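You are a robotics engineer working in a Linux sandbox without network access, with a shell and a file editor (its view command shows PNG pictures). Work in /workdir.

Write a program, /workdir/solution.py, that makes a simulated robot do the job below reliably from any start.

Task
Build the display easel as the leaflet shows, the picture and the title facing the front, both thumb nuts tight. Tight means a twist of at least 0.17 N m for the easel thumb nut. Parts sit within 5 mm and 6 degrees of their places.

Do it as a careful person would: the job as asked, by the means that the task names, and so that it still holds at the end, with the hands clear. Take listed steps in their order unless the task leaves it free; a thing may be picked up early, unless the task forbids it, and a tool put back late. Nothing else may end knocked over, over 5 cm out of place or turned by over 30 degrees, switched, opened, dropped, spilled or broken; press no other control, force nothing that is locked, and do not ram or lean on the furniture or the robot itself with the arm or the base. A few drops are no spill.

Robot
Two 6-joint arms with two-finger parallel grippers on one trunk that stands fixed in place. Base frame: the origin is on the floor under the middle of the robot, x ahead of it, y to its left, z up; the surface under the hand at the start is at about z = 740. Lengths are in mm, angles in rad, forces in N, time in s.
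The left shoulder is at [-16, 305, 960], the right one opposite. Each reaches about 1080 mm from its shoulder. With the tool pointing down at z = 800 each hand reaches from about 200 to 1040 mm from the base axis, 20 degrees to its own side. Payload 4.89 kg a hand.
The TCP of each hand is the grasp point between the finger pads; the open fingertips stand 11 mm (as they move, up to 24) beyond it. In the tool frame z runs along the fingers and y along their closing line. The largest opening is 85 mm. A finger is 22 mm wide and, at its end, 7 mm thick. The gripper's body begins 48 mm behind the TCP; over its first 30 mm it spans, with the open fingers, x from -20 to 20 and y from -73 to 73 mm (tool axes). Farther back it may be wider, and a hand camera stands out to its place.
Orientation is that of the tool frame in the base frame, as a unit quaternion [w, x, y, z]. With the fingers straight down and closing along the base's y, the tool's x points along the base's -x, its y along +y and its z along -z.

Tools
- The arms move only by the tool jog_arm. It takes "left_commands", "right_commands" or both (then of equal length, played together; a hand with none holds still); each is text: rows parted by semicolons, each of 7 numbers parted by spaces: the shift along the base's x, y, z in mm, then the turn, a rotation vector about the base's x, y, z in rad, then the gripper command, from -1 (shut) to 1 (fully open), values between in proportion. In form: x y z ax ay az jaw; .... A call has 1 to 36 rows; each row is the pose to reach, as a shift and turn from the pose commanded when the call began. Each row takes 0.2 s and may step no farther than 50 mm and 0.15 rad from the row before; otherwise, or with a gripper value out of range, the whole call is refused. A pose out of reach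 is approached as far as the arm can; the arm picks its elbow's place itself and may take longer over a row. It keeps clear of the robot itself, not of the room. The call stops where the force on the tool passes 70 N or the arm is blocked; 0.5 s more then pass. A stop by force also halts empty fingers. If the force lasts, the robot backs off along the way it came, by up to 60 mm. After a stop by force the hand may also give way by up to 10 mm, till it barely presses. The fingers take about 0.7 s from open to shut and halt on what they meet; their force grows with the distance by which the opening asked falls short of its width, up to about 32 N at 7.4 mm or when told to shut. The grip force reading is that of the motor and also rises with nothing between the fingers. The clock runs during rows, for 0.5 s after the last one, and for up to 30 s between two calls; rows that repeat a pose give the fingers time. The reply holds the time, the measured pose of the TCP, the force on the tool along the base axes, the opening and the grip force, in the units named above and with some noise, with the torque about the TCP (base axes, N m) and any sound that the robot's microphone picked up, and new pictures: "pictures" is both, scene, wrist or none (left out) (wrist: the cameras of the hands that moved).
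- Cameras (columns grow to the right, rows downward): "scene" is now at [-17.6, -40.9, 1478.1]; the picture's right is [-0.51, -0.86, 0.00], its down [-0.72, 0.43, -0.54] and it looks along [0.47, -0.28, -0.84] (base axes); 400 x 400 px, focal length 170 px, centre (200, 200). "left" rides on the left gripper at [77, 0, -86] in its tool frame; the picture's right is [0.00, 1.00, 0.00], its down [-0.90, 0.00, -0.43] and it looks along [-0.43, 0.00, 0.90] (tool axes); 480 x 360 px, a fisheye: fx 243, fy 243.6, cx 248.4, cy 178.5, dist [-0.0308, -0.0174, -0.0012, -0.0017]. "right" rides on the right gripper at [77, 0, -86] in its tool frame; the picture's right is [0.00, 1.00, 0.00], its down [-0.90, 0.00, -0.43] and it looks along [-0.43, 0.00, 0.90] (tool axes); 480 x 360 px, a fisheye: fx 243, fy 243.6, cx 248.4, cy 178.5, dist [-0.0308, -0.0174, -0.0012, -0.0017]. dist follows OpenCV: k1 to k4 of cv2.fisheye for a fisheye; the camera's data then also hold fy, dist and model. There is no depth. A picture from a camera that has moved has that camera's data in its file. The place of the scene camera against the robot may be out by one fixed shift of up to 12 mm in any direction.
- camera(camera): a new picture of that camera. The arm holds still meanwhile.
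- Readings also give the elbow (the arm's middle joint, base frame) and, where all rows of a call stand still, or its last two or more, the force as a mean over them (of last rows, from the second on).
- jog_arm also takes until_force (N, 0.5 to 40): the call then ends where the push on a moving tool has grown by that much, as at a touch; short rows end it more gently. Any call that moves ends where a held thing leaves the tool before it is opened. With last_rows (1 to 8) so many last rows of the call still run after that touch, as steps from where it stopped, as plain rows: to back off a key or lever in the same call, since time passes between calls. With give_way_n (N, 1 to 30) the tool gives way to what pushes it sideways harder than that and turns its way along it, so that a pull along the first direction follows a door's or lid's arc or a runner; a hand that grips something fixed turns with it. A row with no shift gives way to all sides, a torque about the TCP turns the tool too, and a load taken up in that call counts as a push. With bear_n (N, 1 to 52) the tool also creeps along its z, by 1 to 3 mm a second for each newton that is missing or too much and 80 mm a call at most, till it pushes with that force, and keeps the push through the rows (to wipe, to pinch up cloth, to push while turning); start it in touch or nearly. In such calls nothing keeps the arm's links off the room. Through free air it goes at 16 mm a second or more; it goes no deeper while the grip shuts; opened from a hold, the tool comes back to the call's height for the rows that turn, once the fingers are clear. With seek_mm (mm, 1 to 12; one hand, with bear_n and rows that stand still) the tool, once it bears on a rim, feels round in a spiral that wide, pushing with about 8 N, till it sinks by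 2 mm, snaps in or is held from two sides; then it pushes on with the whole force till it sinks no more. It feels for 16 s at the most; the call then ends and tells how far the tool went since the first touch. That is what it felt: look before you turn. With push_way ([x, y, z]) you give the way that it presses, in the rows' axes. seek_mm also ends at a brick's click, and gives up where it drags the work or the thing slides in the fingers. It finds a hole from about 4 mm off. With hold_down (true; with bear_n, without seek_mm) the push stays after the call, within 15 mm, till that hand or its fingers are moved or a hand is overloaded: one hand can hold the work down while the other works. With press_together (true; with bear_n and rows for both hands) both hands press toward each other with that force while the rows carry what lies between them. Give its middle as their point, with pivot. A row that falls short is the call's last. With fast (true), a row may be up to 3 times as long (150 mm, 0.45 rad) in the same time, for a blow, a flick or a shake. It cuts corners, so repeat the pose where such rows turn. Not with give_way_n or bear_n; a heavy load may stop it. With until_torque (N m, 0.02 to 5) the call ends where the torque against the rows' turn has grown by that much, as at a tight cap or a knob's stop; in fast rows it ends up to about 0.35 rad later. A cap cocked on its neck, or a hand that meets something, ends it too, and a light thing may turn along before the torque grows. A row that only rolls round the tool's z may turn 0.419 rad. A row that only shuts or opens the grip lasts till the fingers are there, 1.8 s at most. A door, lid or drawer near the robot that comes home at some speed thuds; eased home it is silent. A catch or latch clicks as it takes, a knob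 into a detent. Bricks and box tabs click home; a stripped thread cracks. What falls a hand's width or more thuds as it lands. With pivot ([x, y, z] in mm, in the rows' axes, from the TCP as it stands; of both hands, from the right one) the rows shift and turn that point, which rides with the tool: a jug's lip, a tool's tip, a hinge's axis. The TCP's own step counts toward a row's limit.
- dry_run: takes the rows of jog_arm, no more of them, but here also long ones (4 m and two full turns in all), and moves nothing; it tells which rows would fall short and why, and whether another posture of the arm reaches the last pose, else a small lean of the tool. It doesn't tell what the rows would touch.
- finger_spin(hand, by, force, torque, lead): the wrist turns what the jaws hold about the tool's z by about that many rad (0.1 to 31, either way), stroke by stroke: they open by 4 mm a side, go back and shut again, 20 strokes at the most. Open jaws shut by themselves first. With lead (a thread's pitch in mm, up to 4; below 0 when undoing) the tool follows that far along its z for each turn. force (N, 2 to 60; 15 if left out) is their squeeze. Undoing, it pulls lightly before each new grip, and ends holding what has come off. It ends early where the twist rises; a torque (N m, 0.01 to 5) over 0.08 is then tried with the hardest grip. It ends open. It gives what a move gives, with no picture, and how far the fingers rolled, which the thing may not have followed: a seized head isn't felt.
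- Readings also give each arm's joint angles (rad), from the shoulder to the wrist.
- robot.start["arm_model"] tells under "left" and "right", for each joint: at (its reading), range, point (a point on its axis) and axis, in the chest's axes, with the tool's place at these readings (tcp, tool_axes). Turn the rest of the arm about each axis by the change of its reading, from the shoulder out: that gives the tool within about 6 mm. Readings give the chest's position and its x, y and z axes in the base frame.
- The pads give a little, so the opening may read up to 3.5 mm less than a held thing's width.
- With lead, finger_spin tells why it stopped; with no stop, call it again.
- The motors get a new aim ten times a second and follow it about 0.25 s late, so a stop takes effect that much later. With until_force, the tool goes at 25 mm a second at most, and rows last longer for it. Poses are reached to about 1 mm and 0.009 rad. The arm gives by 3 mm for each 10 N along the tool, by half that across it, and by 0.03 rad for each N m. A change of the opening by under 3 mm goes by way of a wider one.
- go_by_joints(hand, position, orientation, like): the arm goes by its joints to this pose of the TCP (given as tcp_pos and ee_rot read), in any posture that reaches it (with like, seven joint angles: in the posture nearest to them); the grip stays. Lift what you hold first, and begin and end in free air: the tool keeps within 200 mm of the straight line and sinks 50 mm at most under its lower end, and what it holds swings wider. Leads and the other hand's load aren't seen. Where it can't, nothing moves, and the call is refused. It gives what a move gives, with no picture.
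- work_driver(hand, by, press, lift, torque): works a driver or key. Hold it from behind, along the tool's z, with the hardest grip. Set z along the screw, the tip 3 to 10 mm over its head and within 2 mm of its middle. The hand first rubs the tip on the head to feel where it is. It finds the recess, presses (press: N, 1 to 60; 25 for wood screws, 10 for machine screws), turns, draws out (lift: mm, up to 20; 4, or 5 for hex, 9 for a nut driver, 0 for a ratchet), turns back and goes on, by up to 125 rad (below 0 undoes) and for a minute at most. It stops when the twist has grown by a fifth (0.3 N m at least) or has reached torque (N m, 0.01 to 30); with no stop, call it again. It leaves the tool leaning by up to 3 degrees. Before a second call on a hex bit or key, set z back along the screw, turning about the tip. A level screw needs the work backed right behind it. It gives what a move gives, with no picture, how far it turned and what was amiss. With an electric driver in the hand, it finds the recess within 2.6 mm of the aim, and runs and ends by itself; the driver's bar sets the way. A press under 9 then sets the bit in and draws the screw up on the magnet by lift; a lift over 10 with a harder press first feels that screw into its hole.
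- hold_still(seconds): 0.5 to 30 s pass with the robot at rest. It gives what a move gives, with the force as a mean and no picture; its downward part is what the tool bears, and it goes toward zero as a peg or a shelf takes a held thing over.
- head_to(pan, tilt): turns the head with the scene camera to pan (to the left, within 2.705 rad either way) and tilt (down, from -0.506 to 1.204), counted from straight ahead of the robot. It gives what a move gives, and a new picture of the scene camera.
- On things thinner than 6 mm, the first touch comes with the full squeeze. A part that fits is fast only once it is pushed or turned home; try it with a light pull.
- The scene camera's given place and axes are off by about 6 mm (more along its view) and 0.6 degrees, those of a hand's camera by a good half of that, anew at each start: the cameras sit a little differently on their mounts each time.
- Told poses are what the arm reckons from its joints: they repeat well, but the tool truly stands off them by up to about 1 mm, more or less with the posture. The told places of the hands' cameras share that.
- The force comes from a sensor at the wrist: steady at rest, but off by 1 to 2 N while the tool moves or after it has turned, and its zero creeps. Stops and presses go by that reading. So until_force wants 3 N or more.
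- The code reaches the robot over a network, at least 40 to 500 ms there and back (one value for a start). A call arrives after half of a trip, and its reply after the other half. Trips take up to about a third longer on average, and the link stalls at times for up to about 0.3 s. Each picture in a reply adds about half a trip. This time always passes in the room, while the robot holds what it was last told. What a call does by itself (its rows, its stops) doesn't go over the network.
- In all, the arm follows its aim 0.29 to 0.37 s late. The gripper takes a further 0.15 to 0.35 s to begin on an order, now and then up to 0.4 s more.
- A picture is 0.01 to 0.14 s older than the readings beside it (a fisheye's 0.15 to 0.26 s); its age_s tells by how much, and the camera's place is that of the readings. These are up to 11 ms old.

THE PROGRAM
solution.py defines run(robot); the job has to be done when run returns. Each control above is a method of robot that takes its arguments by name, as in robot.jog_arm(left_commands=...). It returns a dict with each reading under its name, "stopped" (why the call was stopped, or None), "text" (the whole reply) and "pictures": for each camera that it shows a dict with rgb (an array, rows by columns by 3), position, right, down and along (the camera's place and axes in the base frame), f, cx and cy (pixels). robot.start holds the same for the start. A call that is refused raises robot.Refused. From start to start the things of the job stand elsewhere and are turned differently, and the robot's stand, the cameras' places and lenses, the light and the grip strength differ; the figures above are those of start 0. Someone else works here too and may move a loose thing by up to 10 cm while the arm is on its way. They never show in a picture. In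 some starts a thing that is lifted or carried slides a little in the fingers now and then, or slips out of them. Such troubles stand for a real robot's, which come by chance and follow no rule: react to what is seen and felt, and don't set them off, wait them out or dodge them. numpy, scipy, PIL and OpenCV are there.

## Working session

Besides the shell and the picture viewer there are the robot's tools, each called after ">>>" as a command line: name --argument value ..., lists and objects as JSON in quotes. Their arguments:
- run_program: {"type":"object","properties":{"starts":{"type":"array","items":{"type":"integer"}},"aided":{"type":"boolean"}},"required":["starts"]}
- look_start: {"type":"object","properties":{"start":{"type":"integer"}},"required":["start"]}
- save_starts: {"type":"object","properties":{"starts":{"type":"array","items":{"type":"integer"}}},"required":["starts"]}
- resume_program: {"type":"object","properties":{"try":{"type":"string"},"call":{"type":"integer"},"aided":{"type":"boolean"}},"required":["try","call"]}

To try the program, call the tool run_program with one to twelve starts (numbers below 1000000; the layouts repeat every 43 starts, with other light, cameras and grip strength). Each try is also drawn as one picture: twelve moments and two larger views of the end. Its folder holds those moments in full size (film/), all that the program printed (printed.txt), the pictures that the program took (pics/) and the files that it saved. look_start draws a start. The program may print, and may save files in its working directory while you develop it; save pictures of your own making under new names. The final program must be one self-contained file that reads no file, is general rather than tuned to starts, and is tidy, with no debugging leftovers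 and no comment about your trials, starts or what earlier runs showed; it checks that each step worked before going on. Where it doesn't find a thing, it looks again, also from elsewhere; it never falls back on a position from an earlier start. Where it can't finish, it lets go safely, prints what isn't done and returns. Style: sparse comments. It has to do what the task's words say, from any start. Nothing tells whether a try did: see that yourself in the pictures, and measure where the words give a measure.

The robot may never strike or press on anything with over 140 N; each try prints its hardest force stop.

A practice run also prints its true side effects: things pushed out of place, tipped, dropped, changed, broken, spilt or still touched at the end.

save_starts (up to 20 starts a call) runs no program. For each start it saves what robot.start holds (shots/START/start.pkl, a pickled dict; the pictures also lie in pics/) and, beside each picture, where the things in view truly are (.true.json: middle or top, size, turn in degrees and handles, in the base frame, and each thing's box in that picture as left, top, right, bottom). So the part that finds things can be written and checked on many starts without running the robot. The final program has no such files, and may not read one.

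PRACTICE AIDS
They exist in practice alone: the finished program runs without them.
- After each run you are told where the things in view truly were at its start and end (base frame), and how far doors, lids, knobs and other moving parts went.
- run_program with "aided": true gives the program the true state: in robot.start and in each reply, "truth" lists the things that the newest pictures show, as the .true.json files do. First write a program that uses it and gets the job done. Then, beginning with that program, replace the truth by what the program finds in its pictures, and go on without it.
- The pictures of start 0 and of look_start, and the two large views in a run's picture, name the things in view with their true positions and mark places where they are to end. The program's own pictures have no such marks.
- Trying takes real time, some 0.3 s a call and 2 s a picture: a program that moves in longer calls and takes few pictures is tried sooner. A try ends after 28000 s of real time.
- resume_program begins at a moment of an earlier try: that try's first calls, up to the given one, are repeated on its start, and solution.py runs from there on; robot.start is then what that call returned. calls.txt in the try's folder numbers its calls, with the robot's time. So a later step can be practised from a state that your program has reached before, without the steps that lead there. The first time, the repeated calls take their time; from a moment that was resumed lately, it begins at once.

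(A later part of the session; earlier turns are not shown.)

View /workdir/tmp/c.png

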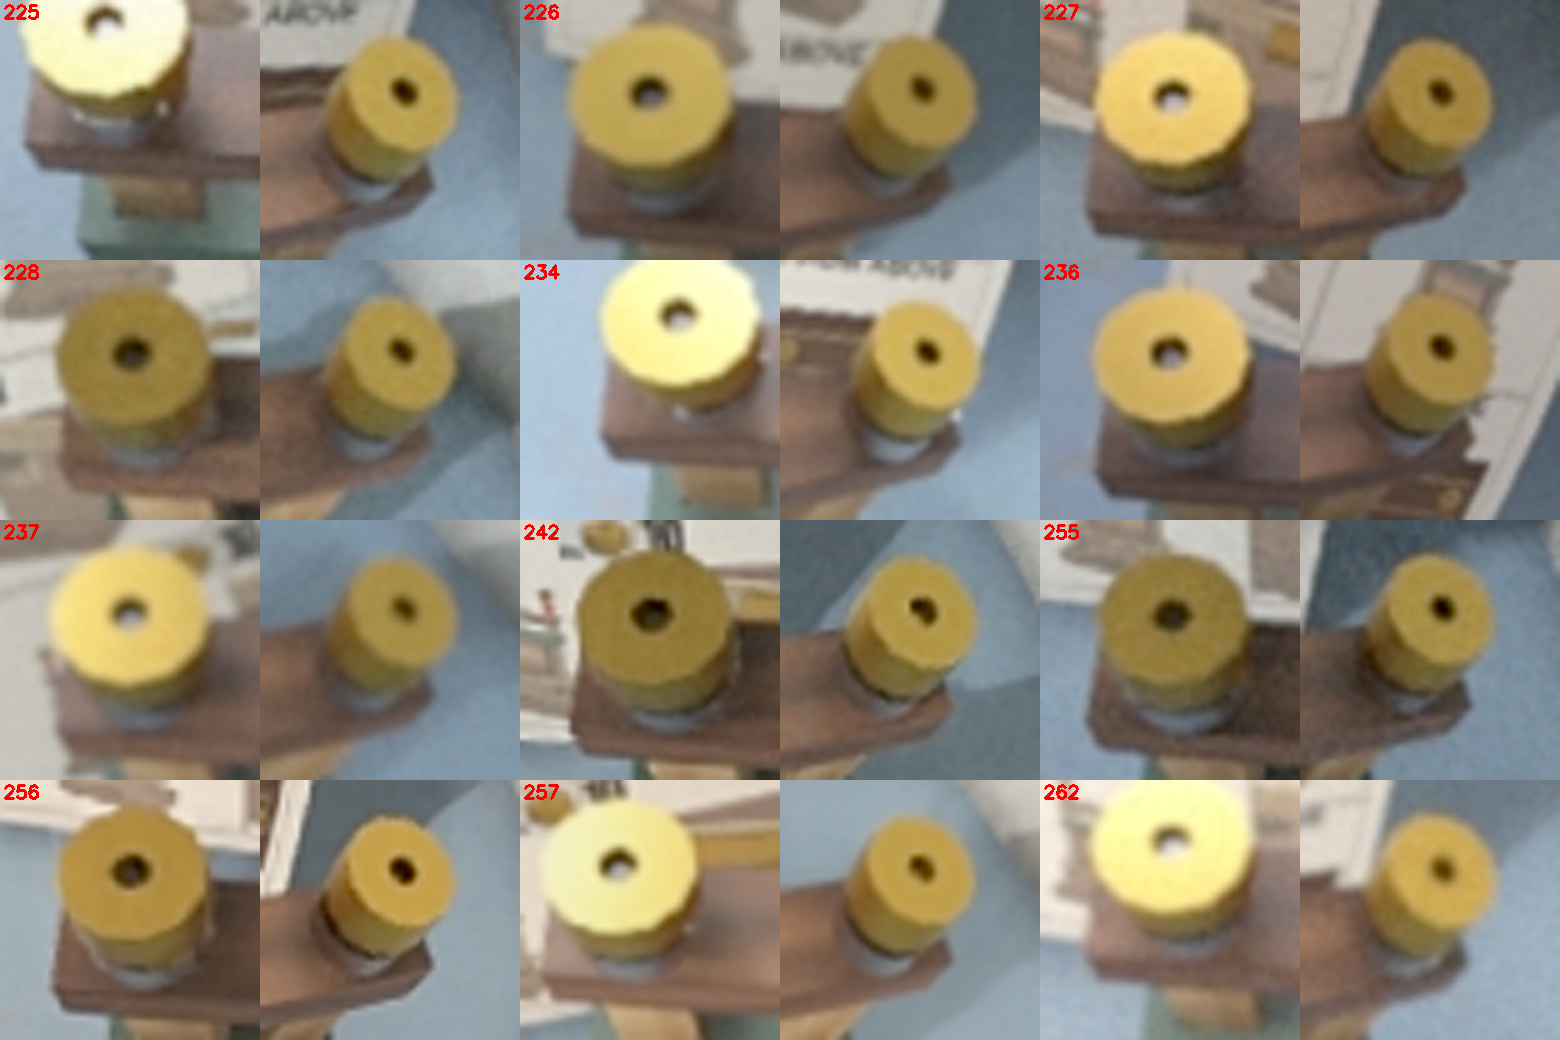

